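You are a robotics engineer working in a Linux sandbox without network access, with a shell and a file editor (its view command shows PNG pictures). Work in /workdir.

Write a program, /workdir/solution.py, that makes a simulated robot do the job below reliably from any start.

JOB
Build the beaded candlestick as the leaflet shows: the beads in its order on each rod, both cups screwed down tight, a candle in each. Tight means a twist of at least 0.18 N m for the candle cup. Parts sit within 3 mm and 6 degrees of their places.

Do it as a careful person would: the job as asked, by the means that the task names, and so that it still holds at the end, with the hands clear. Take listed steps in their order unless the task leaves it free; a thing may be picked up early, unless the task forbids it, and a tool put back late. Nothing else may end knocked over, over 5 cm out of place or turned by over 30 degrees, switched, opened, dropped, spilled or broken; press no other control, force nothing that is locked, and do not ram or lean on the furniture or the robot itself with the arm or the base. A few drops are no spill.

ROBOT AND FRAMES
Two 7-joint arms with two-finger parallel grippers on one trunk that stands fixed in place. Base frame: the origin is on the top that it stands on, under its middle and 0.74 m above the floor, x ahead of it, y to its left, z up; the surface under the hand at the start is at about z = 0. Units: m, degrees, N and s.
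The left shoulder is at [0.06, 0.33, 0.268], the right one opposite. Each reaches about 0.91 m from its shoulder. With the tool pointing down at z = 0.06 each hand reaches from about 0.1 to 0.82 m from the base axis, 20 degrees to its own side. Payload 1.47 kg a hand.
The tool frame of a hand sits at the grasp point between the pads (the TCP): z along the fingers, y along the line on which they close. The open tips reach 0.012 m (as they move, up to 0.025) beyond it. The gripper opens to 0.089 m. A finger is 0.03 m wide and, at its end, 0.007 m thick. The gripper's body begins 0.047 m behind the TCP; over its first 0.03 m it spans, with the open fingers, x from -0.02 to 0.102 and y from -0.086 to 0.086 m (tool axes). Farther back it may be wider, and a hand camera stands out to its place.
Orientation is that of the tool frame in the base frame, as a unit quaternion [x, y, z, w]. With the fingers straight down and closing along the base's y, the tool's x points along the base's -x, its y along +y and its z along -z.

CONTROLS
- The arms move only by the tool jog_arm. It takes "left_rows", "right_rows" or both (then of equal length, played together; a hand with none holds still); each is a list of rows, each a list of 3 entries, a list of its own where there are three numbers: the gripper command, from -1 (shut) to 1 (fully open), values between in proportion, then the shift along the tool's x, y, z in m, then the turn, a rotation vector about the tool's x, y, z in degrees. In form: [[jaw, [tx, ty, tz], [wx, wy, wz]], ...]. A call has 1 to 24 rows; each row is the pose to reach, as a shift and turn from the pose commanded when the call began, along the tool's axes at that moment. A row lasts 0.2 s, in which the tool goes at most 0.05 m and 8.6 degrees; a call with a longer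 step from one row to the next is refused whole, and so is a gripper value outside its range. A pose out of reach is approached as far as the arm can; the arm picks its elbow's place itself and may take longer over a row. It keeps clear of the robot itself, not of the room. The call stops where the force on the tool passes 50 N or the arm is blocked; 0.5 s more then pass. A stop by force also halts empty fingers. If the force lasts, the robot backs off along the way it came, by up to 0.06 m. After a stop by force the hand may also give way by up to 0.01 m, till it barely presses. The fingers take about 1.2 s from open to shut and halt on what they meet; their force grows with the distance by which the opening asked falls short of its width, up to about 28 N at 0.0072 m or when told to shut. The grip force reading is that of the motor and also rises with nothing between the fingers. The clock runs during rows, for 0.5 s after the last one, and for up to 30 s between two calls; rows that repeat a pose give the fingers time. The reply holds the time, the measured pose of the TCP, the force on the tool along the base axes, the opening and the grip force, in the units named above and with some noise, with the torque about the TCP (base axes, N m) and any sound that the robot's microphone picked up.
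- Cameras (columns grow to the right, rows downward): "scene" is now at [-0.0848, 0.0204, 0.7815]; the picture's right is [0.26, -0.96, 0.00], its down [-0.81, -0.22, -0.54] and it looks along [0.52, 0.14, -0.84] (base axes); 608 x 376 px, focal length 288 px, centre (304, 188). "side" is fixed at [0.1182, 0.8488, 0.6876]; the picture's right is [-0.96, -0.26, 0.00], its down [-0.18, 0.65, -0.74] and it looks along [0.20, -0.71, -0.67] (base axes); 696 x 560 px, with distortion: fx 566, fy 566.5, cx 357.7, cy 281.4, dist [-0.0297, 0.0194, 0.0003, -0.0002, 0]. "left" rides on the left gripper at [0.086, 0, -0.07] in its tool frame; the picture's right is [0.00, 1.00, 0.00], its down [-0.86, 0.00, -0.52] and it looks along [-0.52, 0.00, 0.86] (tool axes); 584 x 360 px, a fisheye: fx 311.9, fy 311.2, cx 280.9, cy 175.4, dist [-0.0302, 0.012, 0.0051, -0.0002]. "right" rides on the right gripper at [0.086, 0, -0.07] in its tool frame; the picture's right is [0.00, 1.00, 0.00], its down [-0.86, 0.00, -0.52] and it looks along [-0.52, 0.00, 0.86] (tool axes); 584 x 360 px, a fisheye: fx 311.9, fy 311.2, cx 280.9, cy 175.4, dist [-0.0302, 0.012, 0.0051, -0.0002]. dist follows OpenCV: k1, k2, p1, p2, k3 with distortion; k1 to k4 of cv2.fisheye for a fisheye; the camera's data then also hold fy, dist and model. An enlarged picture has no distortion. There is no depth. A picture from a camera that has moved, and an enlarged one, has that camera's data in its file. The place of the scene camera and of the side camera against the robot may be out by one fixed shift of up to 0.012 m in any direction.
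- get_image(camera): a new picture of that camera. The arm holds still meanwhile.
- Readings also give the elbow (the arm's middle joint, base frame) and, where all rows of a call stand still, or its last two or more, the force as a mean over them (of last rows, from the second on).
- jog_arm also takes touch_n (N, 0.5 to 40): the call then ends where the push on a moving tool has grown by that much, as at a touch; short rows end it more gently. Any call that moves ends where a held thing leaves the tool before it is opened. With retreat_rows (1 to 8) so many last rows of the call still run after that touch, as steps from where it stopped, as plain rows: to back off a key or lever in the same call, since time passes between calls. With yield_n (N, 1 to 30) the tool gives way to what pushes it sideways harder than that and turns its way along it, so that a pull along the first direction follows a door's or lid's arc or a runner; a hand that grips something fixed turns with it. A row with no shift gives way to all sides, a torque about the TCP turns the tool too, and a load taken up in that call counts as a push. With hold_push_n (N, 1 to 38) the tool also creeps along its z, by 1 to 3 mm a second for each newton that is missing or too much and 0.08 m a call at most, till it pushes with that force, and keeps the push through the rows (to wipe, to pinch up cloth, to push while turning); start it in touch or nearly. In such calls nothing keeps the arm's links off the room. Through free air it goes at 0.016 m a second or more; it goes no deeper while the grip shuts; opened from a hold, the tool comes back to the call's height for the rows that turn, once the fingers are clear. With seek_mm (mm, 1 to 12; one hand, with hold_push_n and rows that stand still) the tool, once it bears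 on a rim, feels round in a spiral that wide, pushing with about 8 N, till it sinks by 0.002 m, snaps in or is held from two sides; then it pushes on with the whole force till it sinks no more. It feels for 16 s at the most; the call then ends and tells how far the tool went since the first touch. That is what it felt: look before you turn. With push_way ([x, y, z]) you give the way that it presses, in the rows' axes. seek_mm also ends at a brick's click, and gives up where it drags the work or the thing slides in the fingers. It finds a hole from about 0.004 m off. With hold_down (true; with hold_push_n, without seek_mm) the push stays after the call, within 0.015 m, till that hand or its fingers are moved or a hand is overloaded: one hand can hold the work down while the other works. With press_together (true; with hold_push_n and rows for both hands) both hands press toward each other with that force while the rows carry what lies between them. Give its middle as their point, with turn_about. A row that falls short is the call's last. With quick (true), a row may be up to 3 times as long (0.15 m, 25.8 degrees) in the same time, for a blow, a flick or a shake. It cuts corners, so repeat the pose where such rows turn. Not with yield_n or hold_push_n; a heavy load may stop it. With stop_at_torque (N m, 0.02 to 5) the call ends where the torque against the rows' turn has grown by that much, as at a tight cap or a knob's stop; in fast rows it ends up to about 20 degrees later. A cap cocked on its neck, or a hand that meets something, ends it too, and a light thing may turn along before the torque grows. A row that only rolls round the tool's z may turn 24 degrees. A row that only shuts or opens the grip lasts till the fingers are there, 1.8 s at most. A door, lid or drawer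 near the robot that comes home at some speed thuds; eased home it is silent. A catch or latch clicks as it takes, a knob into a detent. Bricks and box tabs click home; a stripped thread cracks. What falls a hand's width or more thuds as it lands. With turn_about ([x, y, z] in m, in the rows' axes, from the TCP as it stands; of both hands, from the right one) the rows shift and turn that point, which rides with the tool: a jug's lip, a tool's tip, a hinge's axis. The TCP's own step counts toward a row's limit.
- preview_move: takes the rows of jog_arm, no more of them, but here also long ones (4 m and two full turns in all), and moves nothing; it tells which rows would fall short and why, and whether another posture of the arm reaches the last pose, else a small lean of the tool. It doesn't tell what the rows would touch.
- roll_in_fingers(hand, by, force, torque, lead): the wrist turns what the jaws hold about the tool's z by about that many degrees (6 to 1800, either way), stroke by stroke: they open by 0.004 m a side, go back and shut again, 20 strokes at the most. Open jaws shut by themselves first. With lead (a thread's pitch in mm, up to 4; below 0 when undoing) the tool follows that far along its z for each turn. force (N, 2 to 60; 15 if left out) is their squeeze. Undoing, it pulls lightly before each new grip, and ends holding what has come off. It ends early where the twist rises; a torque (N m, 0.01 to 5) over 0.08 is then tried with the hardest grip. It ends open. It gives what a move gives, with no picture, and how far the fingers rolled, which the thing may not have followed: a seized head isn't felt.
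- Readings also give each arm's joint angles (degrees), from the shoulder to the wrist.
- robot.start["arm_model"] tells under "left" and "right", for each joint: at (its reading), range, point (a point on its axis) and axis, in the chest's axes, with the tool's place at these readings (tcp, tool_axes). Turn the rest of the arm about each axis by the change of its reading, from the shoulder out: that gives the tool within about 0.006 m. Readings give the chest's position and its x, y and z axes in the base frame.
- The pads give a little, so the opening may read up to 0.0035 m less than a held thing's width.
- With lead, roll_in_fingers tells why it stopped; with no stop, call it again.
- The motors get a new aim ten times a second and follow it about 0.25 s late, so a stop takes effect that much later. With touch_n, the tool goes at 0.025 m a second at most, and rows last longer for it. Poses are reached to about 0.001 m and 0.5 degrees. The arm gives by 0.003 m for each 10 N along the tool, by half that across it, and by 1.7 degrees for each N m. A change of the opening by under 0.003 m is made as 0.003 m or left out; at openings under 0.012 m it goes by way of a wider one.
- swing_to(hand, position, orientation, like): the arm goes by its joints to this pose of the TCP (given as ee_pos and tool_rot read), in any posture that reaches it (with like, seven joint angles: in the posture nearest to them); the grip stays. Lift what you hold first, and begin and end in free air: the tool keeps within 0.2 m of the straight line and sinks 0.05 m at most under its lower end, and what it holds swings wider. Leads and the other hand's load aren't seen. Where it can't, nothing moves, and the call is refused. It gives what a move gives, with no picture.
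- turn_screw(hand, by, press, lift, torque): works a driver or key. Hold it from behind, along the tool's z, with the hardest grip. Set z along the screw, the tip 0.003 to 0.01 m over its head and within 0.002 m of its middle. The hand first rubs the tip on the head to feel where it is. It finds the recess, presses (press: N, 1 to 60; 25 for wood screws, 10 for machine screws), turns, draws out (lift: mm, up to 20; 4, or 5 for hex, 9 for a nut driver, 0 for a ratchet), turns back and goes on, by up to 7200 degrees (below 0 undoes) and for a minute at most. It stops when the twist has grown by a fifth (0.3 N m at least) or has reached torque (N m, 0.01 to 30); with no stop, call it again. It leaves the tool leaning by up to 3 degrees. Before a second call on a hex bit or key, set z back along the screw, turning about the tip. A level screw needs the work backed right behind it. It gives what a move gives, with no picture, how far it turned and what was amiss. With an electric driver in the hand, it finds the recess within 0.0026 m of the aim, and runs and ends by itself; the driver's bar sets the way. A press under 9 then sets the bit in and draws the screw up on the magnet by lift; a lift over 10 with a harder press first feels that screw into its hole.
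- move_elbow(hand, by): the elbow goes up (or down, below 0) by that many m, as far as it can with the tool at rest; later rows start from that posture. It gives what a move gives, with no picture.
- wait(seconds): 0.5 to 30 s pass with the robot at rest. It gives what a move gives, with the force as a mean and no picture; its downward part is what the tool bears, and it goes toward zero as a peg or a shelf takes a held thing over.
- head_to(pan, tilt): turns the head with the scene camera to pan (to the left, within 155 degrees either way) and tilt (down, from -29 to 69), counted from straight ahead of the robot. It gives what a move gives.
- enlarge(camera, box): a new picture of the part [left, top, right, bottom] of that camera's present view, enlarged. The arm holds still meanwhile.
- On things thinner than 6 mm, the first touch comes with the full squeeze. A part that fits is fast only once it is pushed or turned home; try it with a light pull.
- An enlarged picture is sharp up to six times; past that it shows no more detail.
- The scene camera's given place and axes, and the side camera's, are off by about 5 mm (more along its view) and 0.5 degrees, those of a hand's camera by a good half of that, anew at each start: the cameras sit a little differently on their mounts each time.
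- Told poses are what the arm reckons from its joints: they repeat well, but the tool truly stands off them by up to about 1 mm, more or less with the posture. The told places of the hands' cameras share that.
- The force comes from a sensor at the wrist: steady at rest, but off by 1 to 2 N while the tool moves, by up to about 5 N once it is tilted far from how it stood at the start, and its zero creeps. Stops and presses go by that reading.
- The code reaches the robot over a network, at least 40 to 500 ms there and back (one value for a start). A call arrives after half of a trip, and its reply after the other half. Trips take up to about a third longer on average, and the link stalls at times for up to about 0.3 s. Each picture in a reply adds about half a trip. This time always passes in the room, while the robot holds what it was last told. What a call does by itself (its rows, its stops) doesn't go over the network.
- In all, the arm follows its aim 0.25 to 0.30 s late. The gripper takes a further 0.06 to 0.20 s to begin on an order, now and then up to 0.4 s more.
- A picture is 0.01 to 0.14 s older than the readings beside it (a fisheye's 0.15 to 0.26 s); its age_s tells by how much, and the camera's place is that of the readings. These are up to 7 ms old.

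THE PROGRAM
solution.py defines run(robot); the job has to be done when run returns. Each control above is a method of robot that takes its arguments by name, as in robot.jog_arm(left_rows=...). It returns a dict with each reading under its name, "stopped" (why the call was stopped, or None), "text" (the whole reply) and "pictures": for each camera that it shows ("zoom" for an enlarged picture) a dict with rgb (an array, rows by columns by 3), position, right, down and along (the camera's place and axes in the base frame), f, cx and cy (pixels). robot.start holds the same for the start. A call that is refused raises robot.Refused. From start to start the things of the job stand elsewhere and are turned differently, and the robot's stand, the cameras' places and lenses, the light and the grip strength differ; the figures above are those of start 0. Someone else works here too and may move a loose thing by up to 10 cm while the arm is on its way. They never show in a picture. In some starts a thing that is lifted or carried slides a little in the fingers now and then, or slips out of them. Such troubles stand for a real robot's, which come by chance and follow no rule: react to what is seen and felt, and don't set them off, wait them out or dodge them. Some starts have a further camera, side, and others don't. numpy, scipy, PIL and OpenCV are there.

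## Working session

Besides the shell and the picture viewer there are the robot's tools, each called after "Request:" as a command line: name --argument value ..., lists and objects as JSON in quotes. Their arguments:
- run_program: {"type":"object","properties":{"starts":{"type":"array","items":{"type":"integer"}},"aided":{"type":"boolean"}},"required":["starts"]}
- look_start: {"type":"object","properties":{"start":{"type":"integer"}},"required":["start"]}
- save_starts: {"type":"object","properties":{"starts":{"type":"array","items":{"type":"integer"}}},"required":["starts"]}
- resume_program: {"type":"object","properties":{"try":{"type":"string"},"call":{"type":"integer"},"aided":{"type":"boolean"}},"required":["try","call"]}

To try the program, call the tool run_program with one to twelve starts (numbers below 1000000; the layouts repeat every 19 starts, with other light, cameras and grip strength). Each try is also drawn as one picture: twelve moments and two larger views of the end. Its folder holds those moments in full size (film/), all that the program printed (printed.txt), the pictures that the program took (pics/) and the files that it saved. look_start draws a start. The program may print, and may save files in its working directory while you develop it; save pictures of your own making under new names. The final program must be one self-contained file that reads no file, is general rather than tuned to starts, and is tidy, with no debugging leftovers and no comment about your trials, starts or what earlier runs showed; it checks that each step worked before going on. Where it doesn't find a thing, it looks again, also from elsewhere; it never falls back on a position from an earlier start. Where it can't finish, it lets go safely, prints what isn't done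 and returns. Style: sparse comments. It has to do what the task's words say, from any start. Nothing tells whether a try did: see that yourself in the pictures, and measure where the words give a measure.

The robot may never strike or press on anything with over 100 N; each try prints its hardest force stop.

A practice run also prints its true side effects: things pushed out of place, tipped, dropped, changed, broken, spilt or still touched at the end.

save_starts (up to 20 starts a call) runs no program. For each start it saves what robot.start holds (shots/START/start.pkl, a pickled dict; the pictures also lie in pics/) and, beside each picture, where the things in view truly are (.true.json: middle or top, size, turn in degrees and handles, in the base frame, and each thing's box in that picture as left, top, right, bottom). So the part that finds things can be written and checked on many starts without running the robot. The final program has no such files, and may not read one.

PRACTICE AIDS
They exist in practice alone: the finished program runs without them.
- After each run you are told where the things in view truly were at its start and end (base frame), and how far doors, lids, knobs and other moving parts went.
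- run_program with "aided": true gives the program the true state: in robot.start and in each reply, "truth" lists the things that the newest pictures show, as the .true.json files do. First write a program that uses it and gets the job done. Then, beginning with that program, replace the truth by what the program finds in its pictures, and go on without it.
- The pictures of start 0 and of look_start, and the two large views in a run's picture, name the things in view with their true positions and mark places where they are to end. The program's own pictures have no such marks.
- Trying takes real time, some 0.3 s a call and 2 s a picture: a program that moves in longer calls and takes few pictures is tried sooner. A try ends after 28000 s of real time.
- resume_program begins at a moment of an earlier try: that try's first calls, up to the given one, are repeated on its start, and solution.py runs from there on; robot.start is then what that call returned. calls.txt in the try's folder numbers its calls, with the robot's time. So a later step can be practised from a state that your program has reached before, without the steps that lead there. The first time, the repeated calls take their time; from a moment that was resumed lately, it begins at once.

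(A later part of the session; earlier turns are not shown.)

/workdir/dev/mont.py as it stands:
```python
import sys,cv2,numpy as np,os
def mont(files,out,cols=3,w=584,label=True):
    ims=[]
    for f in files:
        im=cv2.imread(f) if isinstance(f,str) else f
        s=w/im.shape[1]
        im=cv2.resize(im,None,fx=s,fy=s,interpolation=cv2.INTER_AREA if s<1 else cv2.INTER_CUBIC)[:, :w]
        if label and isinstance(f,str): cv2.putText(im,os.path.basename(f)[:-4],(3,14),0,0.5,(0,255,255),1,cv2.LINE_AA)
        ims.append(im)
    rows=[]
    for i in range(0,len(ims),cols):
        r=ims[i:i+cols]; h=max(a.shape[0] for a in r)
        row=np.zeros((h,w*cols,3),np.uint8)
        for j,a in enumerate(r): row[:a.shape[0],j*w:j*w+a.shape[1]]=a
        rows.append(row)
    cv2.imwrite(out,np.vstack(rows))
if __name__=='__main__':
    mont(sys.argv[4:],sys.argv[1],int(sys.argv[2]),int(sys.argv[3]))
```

View /workdir/view/m.png

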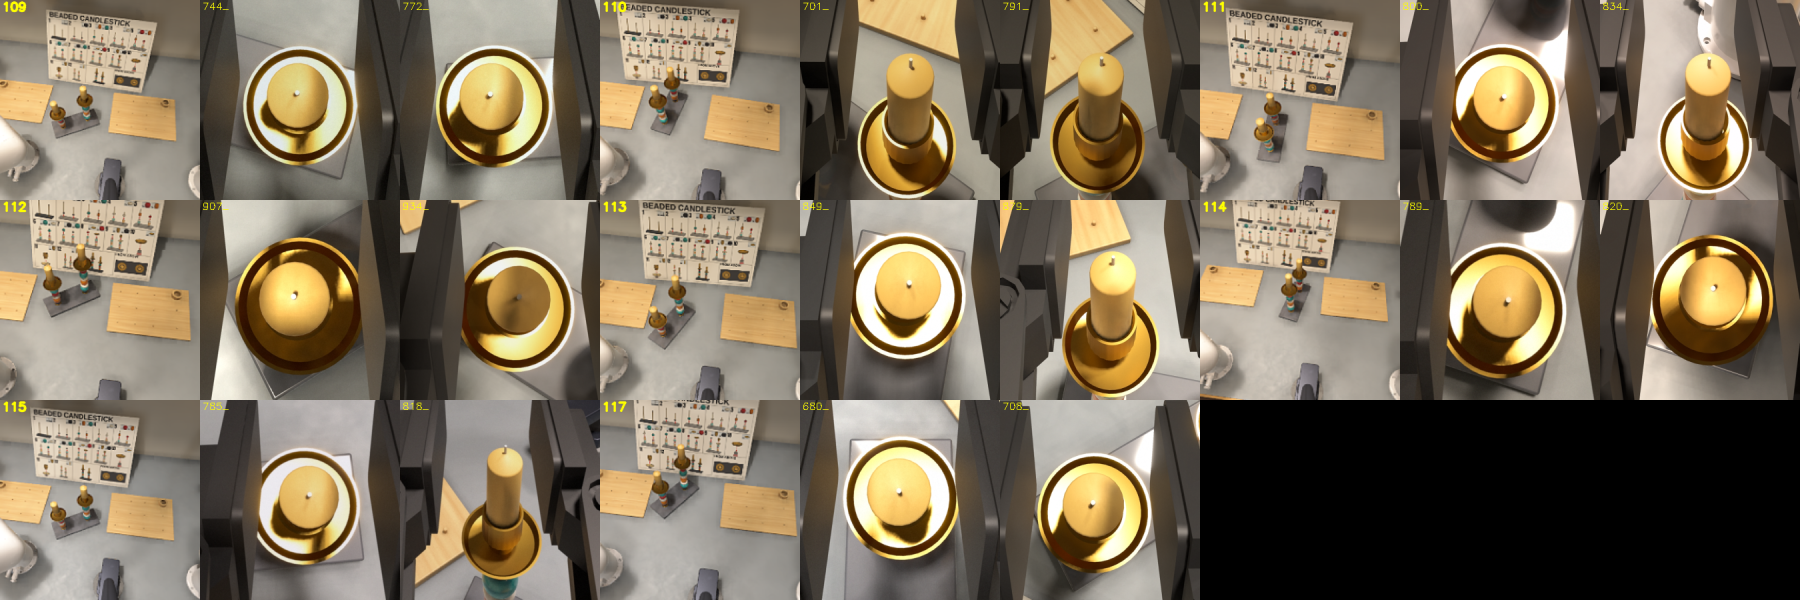

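Request:
run_program --starts '[116,2063,2004,2042,2023,2037,2056,2044,2073]' --aided false

```text
start 116: the program ran to its end; ended at 1949 s after 668 calls; force stops 0; side effects: none; picture: runs/045_start116/film.png
truly, at the start (base frame, m): candlestick base middle [0.222, 0.17, 0.086], turned 172.0 degrees; spacer bead middle [0.247, 0.462, 0.015], turned -17.0 degrees; round bead middle [0.235, 0.02, 0.021], turned 176.0 degrees; disc bead middle [0.312, 0.53, 0.015], turned -149.0 degrees; barrel bead middle [0.225, -0.083, 0.023], turned 12.0 degrees; disc bead middle [0.351, 0.371, 0.015], turned 167.0 degrees; round bead middle [0.372, -0.137, 0.021], turned 43.0 degrees; small bead middle [0.355, 0.482, 0.019], turned 8.0 degrees; spacer bead middle [0.321, -0.228, 0.015], turned -155.0 degrees; drip dish middle [0.224, 0.541, 0.014], turned -57.0 degrees; beeswax candle middle [0.202, 0.415, 0.047], turned -85.0 degrees; spacer bead middle [0.371, 0.302, 0.015], turned 96.0 degrees; barrel bead middle [0.224, -0.029, 0.023], turned 53.0 degrees; disc bead middle [0.296, 0.443, 0.015], turned -126.0 degrees; small bead middle [0.316, 0.268, 0.01], turned -40.0 degrees; round bead middle [0.295, 0.33, 0.021], turned -90.0 degrees
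truly, at the end (base frame, m): candlestick base middle [0.22, 0.171, 0.086], turned 173.0 degrees; spacer bead middle [0.269, 0.164, 0.154], turned -92.0 degrees; round bead middle [0.17, 0.176, 0.1], turned -134.0 degrees; disc bead middle [0.17, 0.177, 0.063], turned -149.0 degrees; barrel bead middle [0.27, 0.164, 0.079], turned -14.0 degrees; disc bead middle [0.269, 0.165, 0.099], turned 130.0 degrees; round bead middle [0.269, 0.164, 0.117], turned 88.0 degrees; small bead middle [0.269, 0.164, 0.138], turned -50.0 degrees; spacer bead middle [0.17, 0.177, 0.118], turned -90.0 degrees; drip dish middle [0.17, 0.176, 0.129], turned -121.0 degrees; beeswax candle middle [0.17, 0.176, 0.18], turned -77.0 degrees; spacer bead middle [0.27, 0.165, 0.023], turned 79.0 degrees; barrel bead middle [0.17, 0.177, 0.043], turned -97.0 degrees; disc bead middle [0.27, 0.164, 0.059], turned 154.0 degrees; small bead middle [0.17, 0.176, 0.078], turned 92.0 degrees; round bead middle [0.269, 0.164, 0.041], turned -146.0 degrees
The tall rod is done; its cup stood a twist of 0.28 N m.
The short rod is done; its cup stood a twist of 0.30 N m.

start 2063: the program ran to its end; ended at 1857 s after 654 calls; force stops 0; side effects: none; picture: runs/045_start2063/film.png
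truly, at the start (base frame, m): candlestick base middle [0.341, 0.145, 0.086], turned 36.0 degrees; spacer bead middle [0.32, 0.382, 0.015], turned 5.0 degrees; round bead middle [0.283, -0.049, 0.021], turned -88.0 degrees; disc bead middle [0.433, 0.333, 0.015], turned -16.0 degrees; barrel bead middle [0.287, -0.163, 0.023], turned -88.0 degrees; disc bead middle [0.239, 0.333, 0.012], turned 82.0 degrees; round bead middle [0.369, -0.184, 0.021], turned -70.0 degrees; small bead middle [0.434, 0.378, 0.019], turned 18.0 degrees; spacer bead middle [0.425, -0.099, 0.015], turned -121.0 degrees; drip dish middle [0.259, 0.41, 0.014], turned -130.0 degrees; beeswax candle middle [0.401, 0.5, 0.047], turned -2.0 degrees; spacer bead middle [0.387, 0.439, 0.015], turned 112.0 degrees; barrel bead middle [0.368, -0.093, 0.023], turned -164.0 degrees; disc bead middle [0.38, 0.34, 0.015], turned 170.0 degrees; small bead middle [0.285, 0.28, 0.019], turned -90.0 degrees; round bead middle [0.345, 0.28, 0.021], turned -90.0 degrees
truly, at the end (base frame, m): candlestick base middle [0.343, 0.149, 0.086], turned 36.0 degrees; spacer bead middle [0.302, 0.12, 0.023], turned 129.0 degrees; round bead middle [0.302, 0.12, 0.041], turned -150.0 degrees; disc bead middle [0.302, 0.12, 0.099], turned -40.0 degrees; barrel bead middle [0.384, 0.178, 0.043], turned -105.0 degrees; disc bead middle [0.302, 0.12, 0.059], turned -164.0 degrees; round bead middle [0.383, 0.178, 0.1], turned -42.0 degrees; small bead middle [0.303, 0.12, 0.138], turned -31.0 degrees; spacer bead middle [0.302, 0.12, 0.154], turned -42.0 degrees; drip dish middle [0.383, 0.178, 0.129], turned 150.0 degrees; beeswax candle middle [0.383, 0.179, 0.18], turned -23.0 degrees; spacer bead middle [0.383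, 0.179, 0.023], turned 137.0 degrees; barrel bead middle [0.302, 0.12, 0.079], turned 160.0 degrees; disc bead middle [0.383, 0.179, 0.063], turned 141.0 degrees; small bead middle [0.384, 0.179, 0.078], turned -86.0 degrees; round bead middle [0.302, 0.12, 0.117], turned -99.0 degrees
The tall rod is done; its cup stood a twist of 0.31 N m.
The short rod is done; its cup stood a twist of 0.31 N m.

start 2004: the program ran to its end; ended at 1959 s after 685 calls; force stops 0; side effects: none; picture: runs/045_start2004/film.png
truly, at the start (base frame, m): candlestick base middle [0.271, 0.11, 0.086], turned -104.0 degrees; spacer bead middle [0.185, 0.296, 0.006], turned -158.0 degrees; round bead middle [0.256, -0.055, 0.021], turned -86.0 degrees; disc bead middle [0.252, 0.388, 0.015], turned 50.0 degrees; barrel bead middle [0.235, -0.164, 0.023], turned -90.0 degrees; disc bead middle [0.235, 0.337, 0.015], turned -90.0 degrees; round bead middle [0.312, -0.182, 0.021], turned 11.0 degrees; small bead middle [0.382, 0.269, 0.019], turned 59.0 degrees; spacer bead middle [0.354, -0.129, 0.015], turned 169.0 degrees; drip dish middle [0.237, 0.468, 0.014], turned -90.0 degrees; beeswax candle middle [0.339, 0.556, 0.011], turned -179.0 degrees; spacer bead middle [0.381, 0.387, 0.015], turned -29.0 degrees; barrel bead middle [0.313, -0.084, 0.023], turned 34.0 degrees; disc bead middle [0.334, 0.338, 0.015], turned -159.0 degrees; small bead middle [0.227, 0.218, 0.01], turned 0.0 degrees; round bead middle [0.272, 0.224, 0.013], turned -170.0 degrees
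truly, at the end (base frame, m): candlestick base middle [0.271, 0.116, 0.086], turned -102.0 degrees; spacer bead middle [0.281, 0.165, 0.154], turned -112.0 degrees; round bead middle [0.281, 0.166, 0.041], turned 119.0 degrees; disc bead middle [0.281, 0.165, 0.099], turned -8.0 degrees; barrel bead middle [0.26, 0.067, 0.043], turned -86.0 degrees; disc bead middle [0.26, 0.067, 0.063], turned -92.0 degrees; round bead middle [0.26, 0.068, 0.1], turned -2.0 degrees; small bead middle [0.281, 0.166, 0.138], turned 63.0 degrees; spacer bead middle [0.281, 0.165, 0.023], turned -153.0 degrees; drip dish middle [0.282, 0.165, 0.165], turned 163.0 degrees; beeswax candle middle [0.26, 0.067, 0.18], turned -171.0 degrees; spacer bead middle [0.26, 0.068, 0.118], turned -110.0 degrees; barrel bead middle [0.282, 0.166, 0.079], turned 39.0 degrees; disc bead middle [0.281, 0.165, 0.059], turned 153.0 degrees; small bead middle [0.26, 0.067, 0.078], turned -15.0 degrees; round bead middle [0.282, 0.165, 0.117], turned -77.0 degrees
The tall rod is done; its cup stood a twist of 0.32 N m.
The short rod is done; its cup stood a twist of 0.29 N m.

start 2042: the program ran to its end; ended at 1960 s after 680 calls; force stops 0; side effects: none; picture: runs/045_start2042/film.png
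truly, at the start (base frame, m): candlestick base middle [0.271, 0.11, 0.086], turned -104.0 degrees; spacer bead middle [0.185, 0.296, 0.006], turned -158.0 degrees; round bead middle [0.256, -0.055, 0.021], turned -86.0 degrees; disc bead middle [0.252, 0.388, 0.015], turned 50.0 degrees; barrel bead middle [0.235, -0.164, 0.023], turned -90.0 degrees; disc bead middle [0.235, 0.337, 0.015], turned -90.0 degrees; round bead middle [0.312, -0.182, 0.021], turned 11.0 degrees; small bead middle [0.382, 0.269, 0.019], turned 59.0 degrees; spacer bead middle [0.354, -0.129, 0.015], turned 169.0 degrees; drip dish middle [0.237, 0.468, 0.014], turned -90.0 degrees; beeswax candle middle [0.339, 0.556, 0.011], turned -179.0 degrees; spacer bead middle [0.381, 0.387, 0.015], turned -29.0 degrees; barrel bead middle [0.313, -0.084, 0.023], turned 34.0 degrees; disc bead middle [0.334, 0.338, 0.015], turned -159.0 degrees; small bead middle [0.227, 0.218, 0.01], turned 0.0 degrees; round bead middle [0.272, 0.224, 0.013], turned -170.0 degrees
truly, at the end (base frame, m): candlestick base middle [0.273, 0.119, 0.086], turned -102.0 degrees; spacer bead middle [0.283, 0.167, 0.154], turned -111.0 degrees; round bead middle [0.284, 0.168, 0.041], turned 117.0 degrees; disc bead middle [0.284, 0.167, 0.099], turned -8.0 degrees; barrel bead middle [0.284, 0.168, 0.079], turned -85.0 degrees; disc bead middle [0.263, 0.07, 0.063], turned -89.0 degrees; round bead middle [0.263, 0.07, 0.1], turned -1.0 degrees; small bead middle [0.284, 0.167, 0.138], turned 65.0 degrees; spacer bead middle [0.284, 0.168, 0.023], turned -127.0 degrees; drip dish middle [0.284, 0.167, 0.165], turned 163.0 degrees; beeswax candle middle [0.262, 0.069, 0.18], turned 131.0 degrees; spacer bead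 middle [0.263, 0.07, 0.118], turned -108.0 degrees; barrel bead middle [0.263, 0.07, 0.043], turned 40.0 degrees; disc bead middle [0.283, 0.167, 0.059], turned 150.0 degrees; small bead middle [0.262, 0.069, 0.078], turned -20.0 degrees; round bead middle [0.284, 0.168, 0.117], turned -73.0 degrees
The tall rod is done; its cup stood a twist of 0.33 N m.
The short rod is done; its cup stood a twist of 0.33 N m.

start 2023: the program ran to its end; ended at 2318 s after 814 calls; force stops 0; side effects: none; picture: runs/045_start2023/film.png
truly, at the start (base frame, m): candlestick base middle [0.271, 0.11, 0.086], turned -104.0 degrees; spacer bead middle [0.185, 0.296, 0.006], turned -158.0 degrees; round bead middle [0.256, -0.055, 0.021], turned -86.0 degrees; disc bead middle [0.252, 0.388, 0.015], turned 50.0 degrees; barrel bead middle [0.235, -0.164, 0.023], turned -90.0 degrees; disc bead middle [0.235, 0.337, 0.015], turned -90.0 degrees; round bead middle [0.312, -0.182, 0.021], turned 11.0 degrees; small bead middle [0.382, 0.269, 0.019], turned 59.0 degrees; spacer bead middle [0.354, -0.129, 0.015], turned 169.0 degrees; drip dish middle [0.237, 0.468, 0.014], turned -90.0 degrees; beeswax candle middle [0.338, 0.556, 0.011], turned -179.0 degrees; spacer bead middle [0.381, 0.387, 0.015], turned -29.0 degrees; barrel bead middle [0.313, -0.084, 0.023], turned 34.0 degrees; disc bead middle [0.334, 0.338, 0.015], turned -159.0 degrees; small bead middle [0.227, 0.218, 0.01], turned 0.0 degrees; round bead middle [0.272, 0.224, 0.013], turned -170.0 degrees
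truly, at the end (base frame, m): candlestick base middle [0.271, 0.114, 0.086], turned -102.0 degrees; spacer bead middle [0.281, 0.163, 0.154], turned -115.0 degrees; round bead middle [0.281, 0.163, 0.041], turned 127.0 degrees; disc bead middle [0.281, 0.163, 0.099], turned -17.0 degrees; barrel bead middle [0.26, 0.066, 0.043], turned -86.0 degrees; disc bead middle [0.281, 0.163, 0.059], turned -75.0 degrees; round bead middle [0.259, 0.066, 0.1], turned -3.0 degrees; small bead middle [0.281, 0.163, 0.138], turned 62.0 degrees; spacer bead middle [0.281, 0.163, 0.023], turned -144.0 degrees; drip dish middle [0.281, 0.163, 0.165], turned 162.0 degrees; beeswax candle middle [0.259, 0.065, 0.18], turned -99.0 degrees; spacer bead middle [0.26, 0.066, 0.118], turned -102.0 degrees; barrel bead middle [0.281, 0.163, 0.079], turned 63.0 degrees; disc bead middle [0.259, 0.065, 0.063], turned 125.0 degrees; small bead middle [0.26, 0.066, 0.078], turned -30.0 degrees; round bead middle [0.281, 0.163, 0.117], turned -75.0 degrees
The tall rod is done; its cup stood a twist of 0.32 N m.
The short rod is done; its cup stood a twist of 0.24 N m.

start 2037: the program ran to its end; ended at 2160 s after 799 calls; force stops 0; side effects: none; picture: runs/045_start2037/film.png
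truly, at the start (base frame, m): candlestick base middle [0.217, 0.111, 0.086], turned 62.0 degrees; spacer bead middle [0.288, 0.352, 0.015], turned 168.0 degrees; round bead middle [0.25, -0.106, 0.021], turned -68.0 degrees; disc bead middle [0.191, 0.253, 0.01], turned 124.0 degrees; barrel bead middle [0.232, -0.159, 0.023], turned -94.0 degrees; disc bead middle [0.194, 0.327, 0.012], turned -115.0 degrees; round bead middle [0.363, -0.143, 0.021], turned 8.0 degrees; small bead middle [0.322, 0.472, 0.019], turned -40.0 degrees; spacer bead middle [0.368, -0.197, 0.015], turned -66.0 degrees; drip dish middle [0.208, 0.475, 0.014], turned 147.0 degrees; beeswax candle middle [0.162, 0.443, 0.01], turned -94.0 degrees; spacer bead middle [0.358, 0.264, 0.015], turned -111.0 degrees; barrel bead middle [0.254, -0.059, 0.023], turned 178.0 degrees; disc bead middle [0.341, 0.332, 0.015], turned -82.0 degrees; small bead middle [0.235, 0.28, 0.019], turned -90.0 degrees; round bead middle [0.29, 0.191, 0.013], turned 177.0 degrees
truly, at the end (base frame, m): candlestick base middle [0.216, 0.117, 0.086], turned 60.0 degrees; spacer bead middle [0.241, 0.16, 0.023], turned 87.0 degrees; round bead middle [0.241, 0.16, 0.1], turned -51.0 degrees; disc bead middle [0.191, 0.073, 0.059], turned 129.0 degrees; barrel bead middle [0.241, 0.16, 0.043], turned -41.0 degrees; disc bead middle [0.191, 0.073, 0.099], turned -162.0 degrees; round bead middle [0.191, 0.074, 0.041], turned 68.0 degrees; small bead middle [0.191, 0.073, 0.138], turned -134.0 degrees; spacer bead middle [0.191, 0.073, 0.154], turned -8.0 degrees; drip dish middle [0.19, 0.073, 0.165], turned 85.0 degrees; beeswax candle middle [0.191, 0.074, 0.216], turned -15.0 degrees; spacer bead middle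 [0.19, 0.073, 0.023], turned -141.0 degrees; barrel bead middle [0.192, 0.073, 0.079], turned 179.0 degrees; disc bead middle [0.241, 0.16, 0.063], turned -99.0 degrees; small bead middle [0.241, 0.16, 0.078], turned -127.0 degrees; round bead middle [0.191, 0.074, 0.117], turned -10.0 degrees
The tall rod is done; its cup stood a twist of 0.31 N m.
The short rod is done; its cup stood a twist of 0.34 N m.

start 2056: the program ran to its end; ended at 2621 s after 997 calls; force stops 0; side effects: none; picture: runs/045_start2056/film.png
truly, at the start (base frame, m): candlestick base middle [0.217, 0.111, 0.086], turned 62.0 degrees; spacer bead middle [0.288, 0.352, 0.015], turned 168.0 degrees; round bead middle [0.25, -0.106, 0.021], turned -68.0 degrees; disc bead middle [0.191, 0.253, 0.01], turned 124.0 degrees; barrel bead middle [0.232, -0.159, 0.023], turned -94.0 degrees; disc bead middle [0.194, 0.327, 0.012], turned -115.0 degrees; round bead middle [0.363, -0.143, 0.021], turned 8.0 degrees; small bead middle [0.322, 0.472, 0.019], turned -40.0 degrees; spacer bead middle [0.368, -0.197, 0.015], turned -66.0 degrees; drip dish middle [0.208, 0.475, 0.014], turned 147.0 degrees; beeswax candle middle [0.162, 0.443, 0.01], turned -94.0 degrees; spacer bead middle [0.358, 0.264, 0.015], turned -111.0 degrees; barrel bead middle [0.254, -0.059, 0.023], turned 178.0 degrees; disc bead middle [0.341, 0.332, 0.015], turned -82.0 degrees; small bead middle [0.235, 0.28, 0.019], turned -90.0 degrees; round bead middle [0.29, 0.191, 0.013], turned 177.0 degrees
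truly, at the end (base frame, m): candlestick base middle [0.22, 0.122, 0.086], turned 61.0 degrees; spacer bead middle [0.195, 0.079, 0.023], turned 73.0 degrees; round bead middle [0.244, 0.167, 0.1], turned -18.0 degrees; disc bead middle [0.195, 0.079, 0.059], turned 130.0 degrees; barrel bead middle [0.195, 0.08, 0.079], turned 0.0 degrees; disc bead middle [0.195, 0.079, 0.099], turned -172.0 degrees; round bead middle [0.195, 0.079, 0.041], turned 60.0 degrees; small bead middle [0.195, 0.079, 0.138], turned -135.0 degrees; spacer bead middle [0.244, 0.166, 0.118], turned 14.0 degrees; drip dish middle [0.195, 0.079, 0.165], turned 23.0 degrees; beeswax candle middle [0.195, 0.079, 0.216], turned -15.0 degrees; spacer bead middle [0.244, 0.166, 0.023], turned -138.0 degrees; barrel bead middle [0.245, 0.166, 0.043], turned -149.0 degrees; disc bead middle [0.244, 0.166, 0.063], turned -99.0 degrees; small bead middle [0.244, 0.165, 0.078], turned -147.0 degrees; round bead middle [0.196, 0.079, 0.117], turned -3.0 degrees
The tall rod is done; its cup stood a twist of 0.34 N m.
The short rod is done; its cup stood a twist of 0.30 N m.

start 2044: the program ran to its end; ended at 2095 s after 782 calls; force stops 0; side effects: none; picture: runs/045_start2044/film.png
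truly, at the start (base frame, m): candlestick base middle [0.341, 0.145, 0.086], turned 36.0 degrees; spacer bead middle [0.32, 0.382, 0.015], turned 5.0 degrees; round bead middle [0.283, -0.049, 0.021], turned -88.0 degrees; disc bead middle [0.433, 0.333, 0.015], turned -16.0 degrees; barrel bead middle [0.287, -0.163, 0.023], turned -88.0 degrees; disc bead middle [0.239, 0.333, 0.012], turned 82.0 degrees; round bead middle [0.369, -0.184, 0.021], turned -70.0 degrees; small bead middle [0.434, 0.378, 0.019], turned 18.0 degrees; spacer bead middle [0.425, -0.099, 0.015], turned -121.0 degrees; drip dish middle [0.259, 0.41, 0.014], turned -130.0 degrees; beeswax candle middle [0.401, 0.5, 0.047], turned -2.0 degrees; spacer bead middle [0.387, 0.439, 0.015], turned 112.0 degrees; barrel bead middle [0.368, -0.093, 0.023], turned -164.0 degrees; disc bead middle [0.38, 0.34, 0.015], turned 170.0 degrees; small bead middle [0.285, 0.28, 0.019], turned -90.0 degrees; round bead middle [0.345, 0.28, 0.021], turned -90.0 degrees
truly, at the end (base frame, m): candlestick base middle [0.34, 0.147, 0.086], turned 37.0 degrees; spacer bead middle [0.38, 0.177, 0.023], turned 79.0 degrees; round bead middle [0.299, 0.117, 0.041], turned -150.0 degrees; disc bead middle [0.379, 0.177, 0.063], turned -57.0 degrees; barrel bead middle [0.299, 0.117, 0.079], turned -85.0 degrees; disc bead middle [0.299, 0.118, 0.099], turned 175.0 degrees; round bead middle [0.38, 0.177, 0.1], turned -40.0 degrees; small bead middle [0.299, 0.117, 0.138], turned -30.0 degrees; spacer bead middle [0.299, 0.117, 0.154], turned -56.0 degrees; drip dish middle [0.299, 0.117, 0.165], turned 114.0 degrees; beeswax candle middle [0.379, 0.178, 0.18], turned -63.0 degrees; spacer bead middle [0.38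, 0.177, 0.118], turned 94.0 degrees; barrel bead middle [0.379, 0.177, 0.043], turned -145.0 degrees; disc bead middle [0.3, 0.117, 0.059], turned 113.0 degrees; small bead middle [0.38, 0.177, 0.078], turned -107.0 degrees; round bead middle [0.299, 0.117, 0.117], turned -130.0 degrees
The tall rod is done; its cup stood a twist of 0.33 N m.
The short rod is done; its cup stood a twist of 0.30 N m.

start 2073: the program ran to its end; ended at 1995 s after 782 calls; force stops 0; side effects: none; picture: runs/045_start2073/film.png
truly, at the start (base frame, m): candlestick base middle [0.222, 0.17, 0.086], turned 173.0 degrees; spacer bead middle [0.247, 0.462, 0.015], turned -17.0 degrees; round bead middle [0.235, 0.02, 0.021], turned 176.0 degrees; disc bead middle [0.312, 0.53, 0.015], turned -149.0 degrees; barrel bead middle [0.225, -0.083, 0.023], turned 12.0 degrees; disc bead middle [0.351, 0.371, 0.015], turned 168.0 degrees; round bead middle [0.372, -0.137, 0.021], turned 43.0 degrees; small bead middle [0.355, 0.482, 0.019], turned 8.0 degrees; spacer bead middle [0.321, -0.228, 0.015], turned -155.0 degrees; drip dish middle [0.223, 0.541, 0.014], turned -57.0 degrees; beeswax candle middle [0.202, 0.415, 0.047], turned -85.0 degrees; spacer bead middle [0.371, 0.302, 0.015], turned 96.0 degrees; barrel bead middle [0.224, -0.029, 0.023], turned 53.0 degrees; disc bead middle [0.296, 0.443, 0.015], turned -126.0 degrees; small bead middle [0.316, 0.268, 0.01], turned -40.0 degrees; round bead middle [0.295, 0.33, 0.021], turned -90.0 degrees
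truly, at the end (base frame, m): candlestick base middle [0.225, 0.169, 0.086], turned 174.0 degrees; spacer bead middle [0.275, 0.163, 0.154], turned -91.0 degrees; round bead middle [0.176, 0.174, 0.1], turned -136.0 degrees; disc bead middle [0.275, 0.163, 0.099], turned 169.0 degrees; barrel bead middle [0.275, 0.163, 0.079], turned -15.0 degrees; disc bead middle [0.175, 0.174, 0.063], turned 34.0 degrees; round bead middle [0.274, 0.163, 0.117], turned 129.0 degrees; small bead middle [0.275, 0.163, 0.138], turned -49.0 degrees; spacer bead middle [0.275, 0.163, 0.023], turned -77.0 degrees; drip dish middle [0.176, 0.174, 0.129], turned -121.0 degrees; beeswax candle middle [0.175, 0.174, 0.18], turned -78.0 degrees; spacer bead middle [0.175, 0.174, 0.023], turned 49.0 degrees; barrel bead middle [0.176, 0.174, 0.043], turned -94.0 degrees; disc bead middle [0.275, 0.164, 0.059], turned 152.0 degrees; small bead middle [0.175, 0.174, 0.078], turned -101.0 degrees; round bead middle [0.275, 0.163, 0.041], turned -141.0 degrees
The tall rod is done; its cup stood a twist of 0.36 N m.
The short rod is done; its cup stood a twist of 0.31 N m.
```

```bash
cd /workdir; export OMP_NUM_THREADS=1 OPENBLAS_NUM_THREADS=1; python3 dev/tops.py 045 116:170,176,269,164 2063:383,178,302,120 2004:260,67,281,165 2042:263,70,284,167 2023:260,66,281,163 2037:241,160,191,73 2056:244,166,195,79 2044:380,177,299,117 2073:175,174,275,163
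```

```text
(no output)
```

View /workdir/view/m.png

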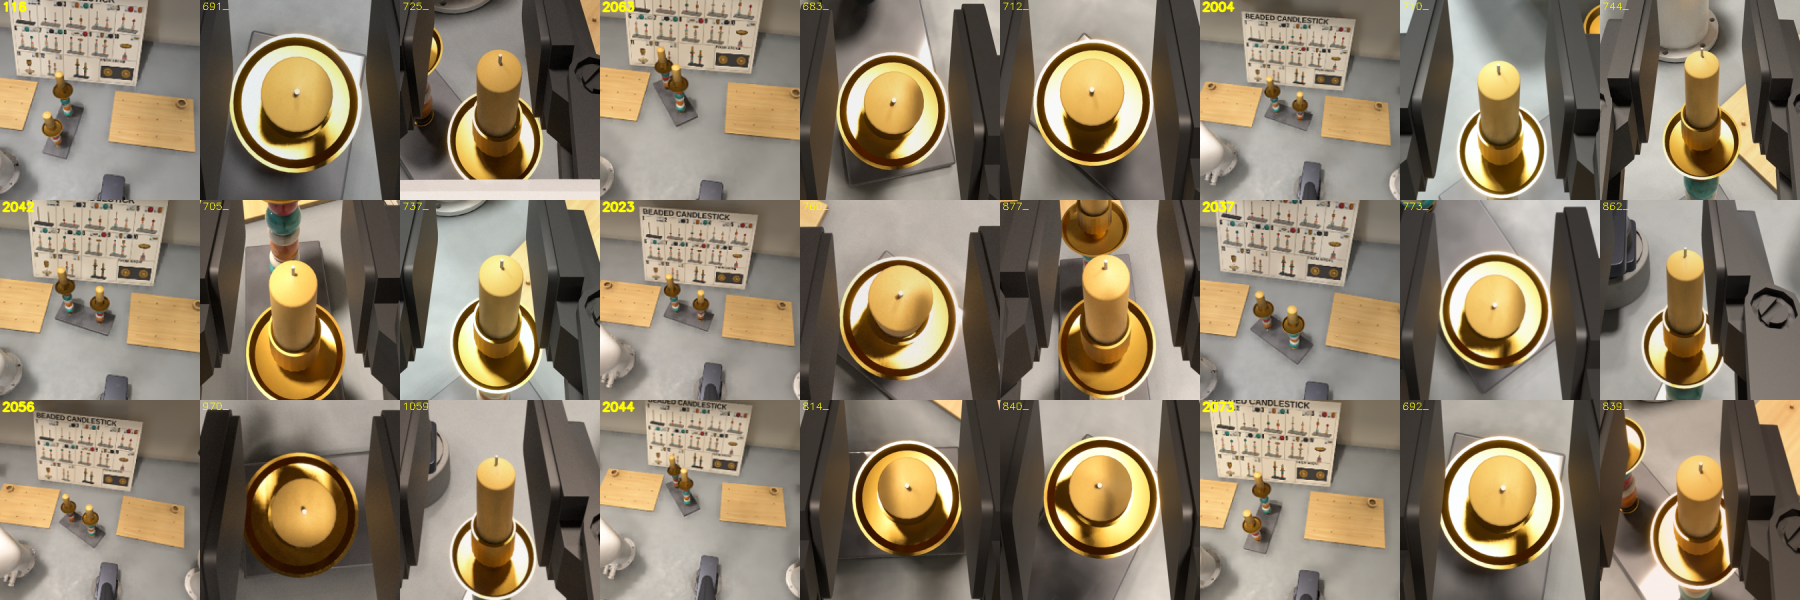

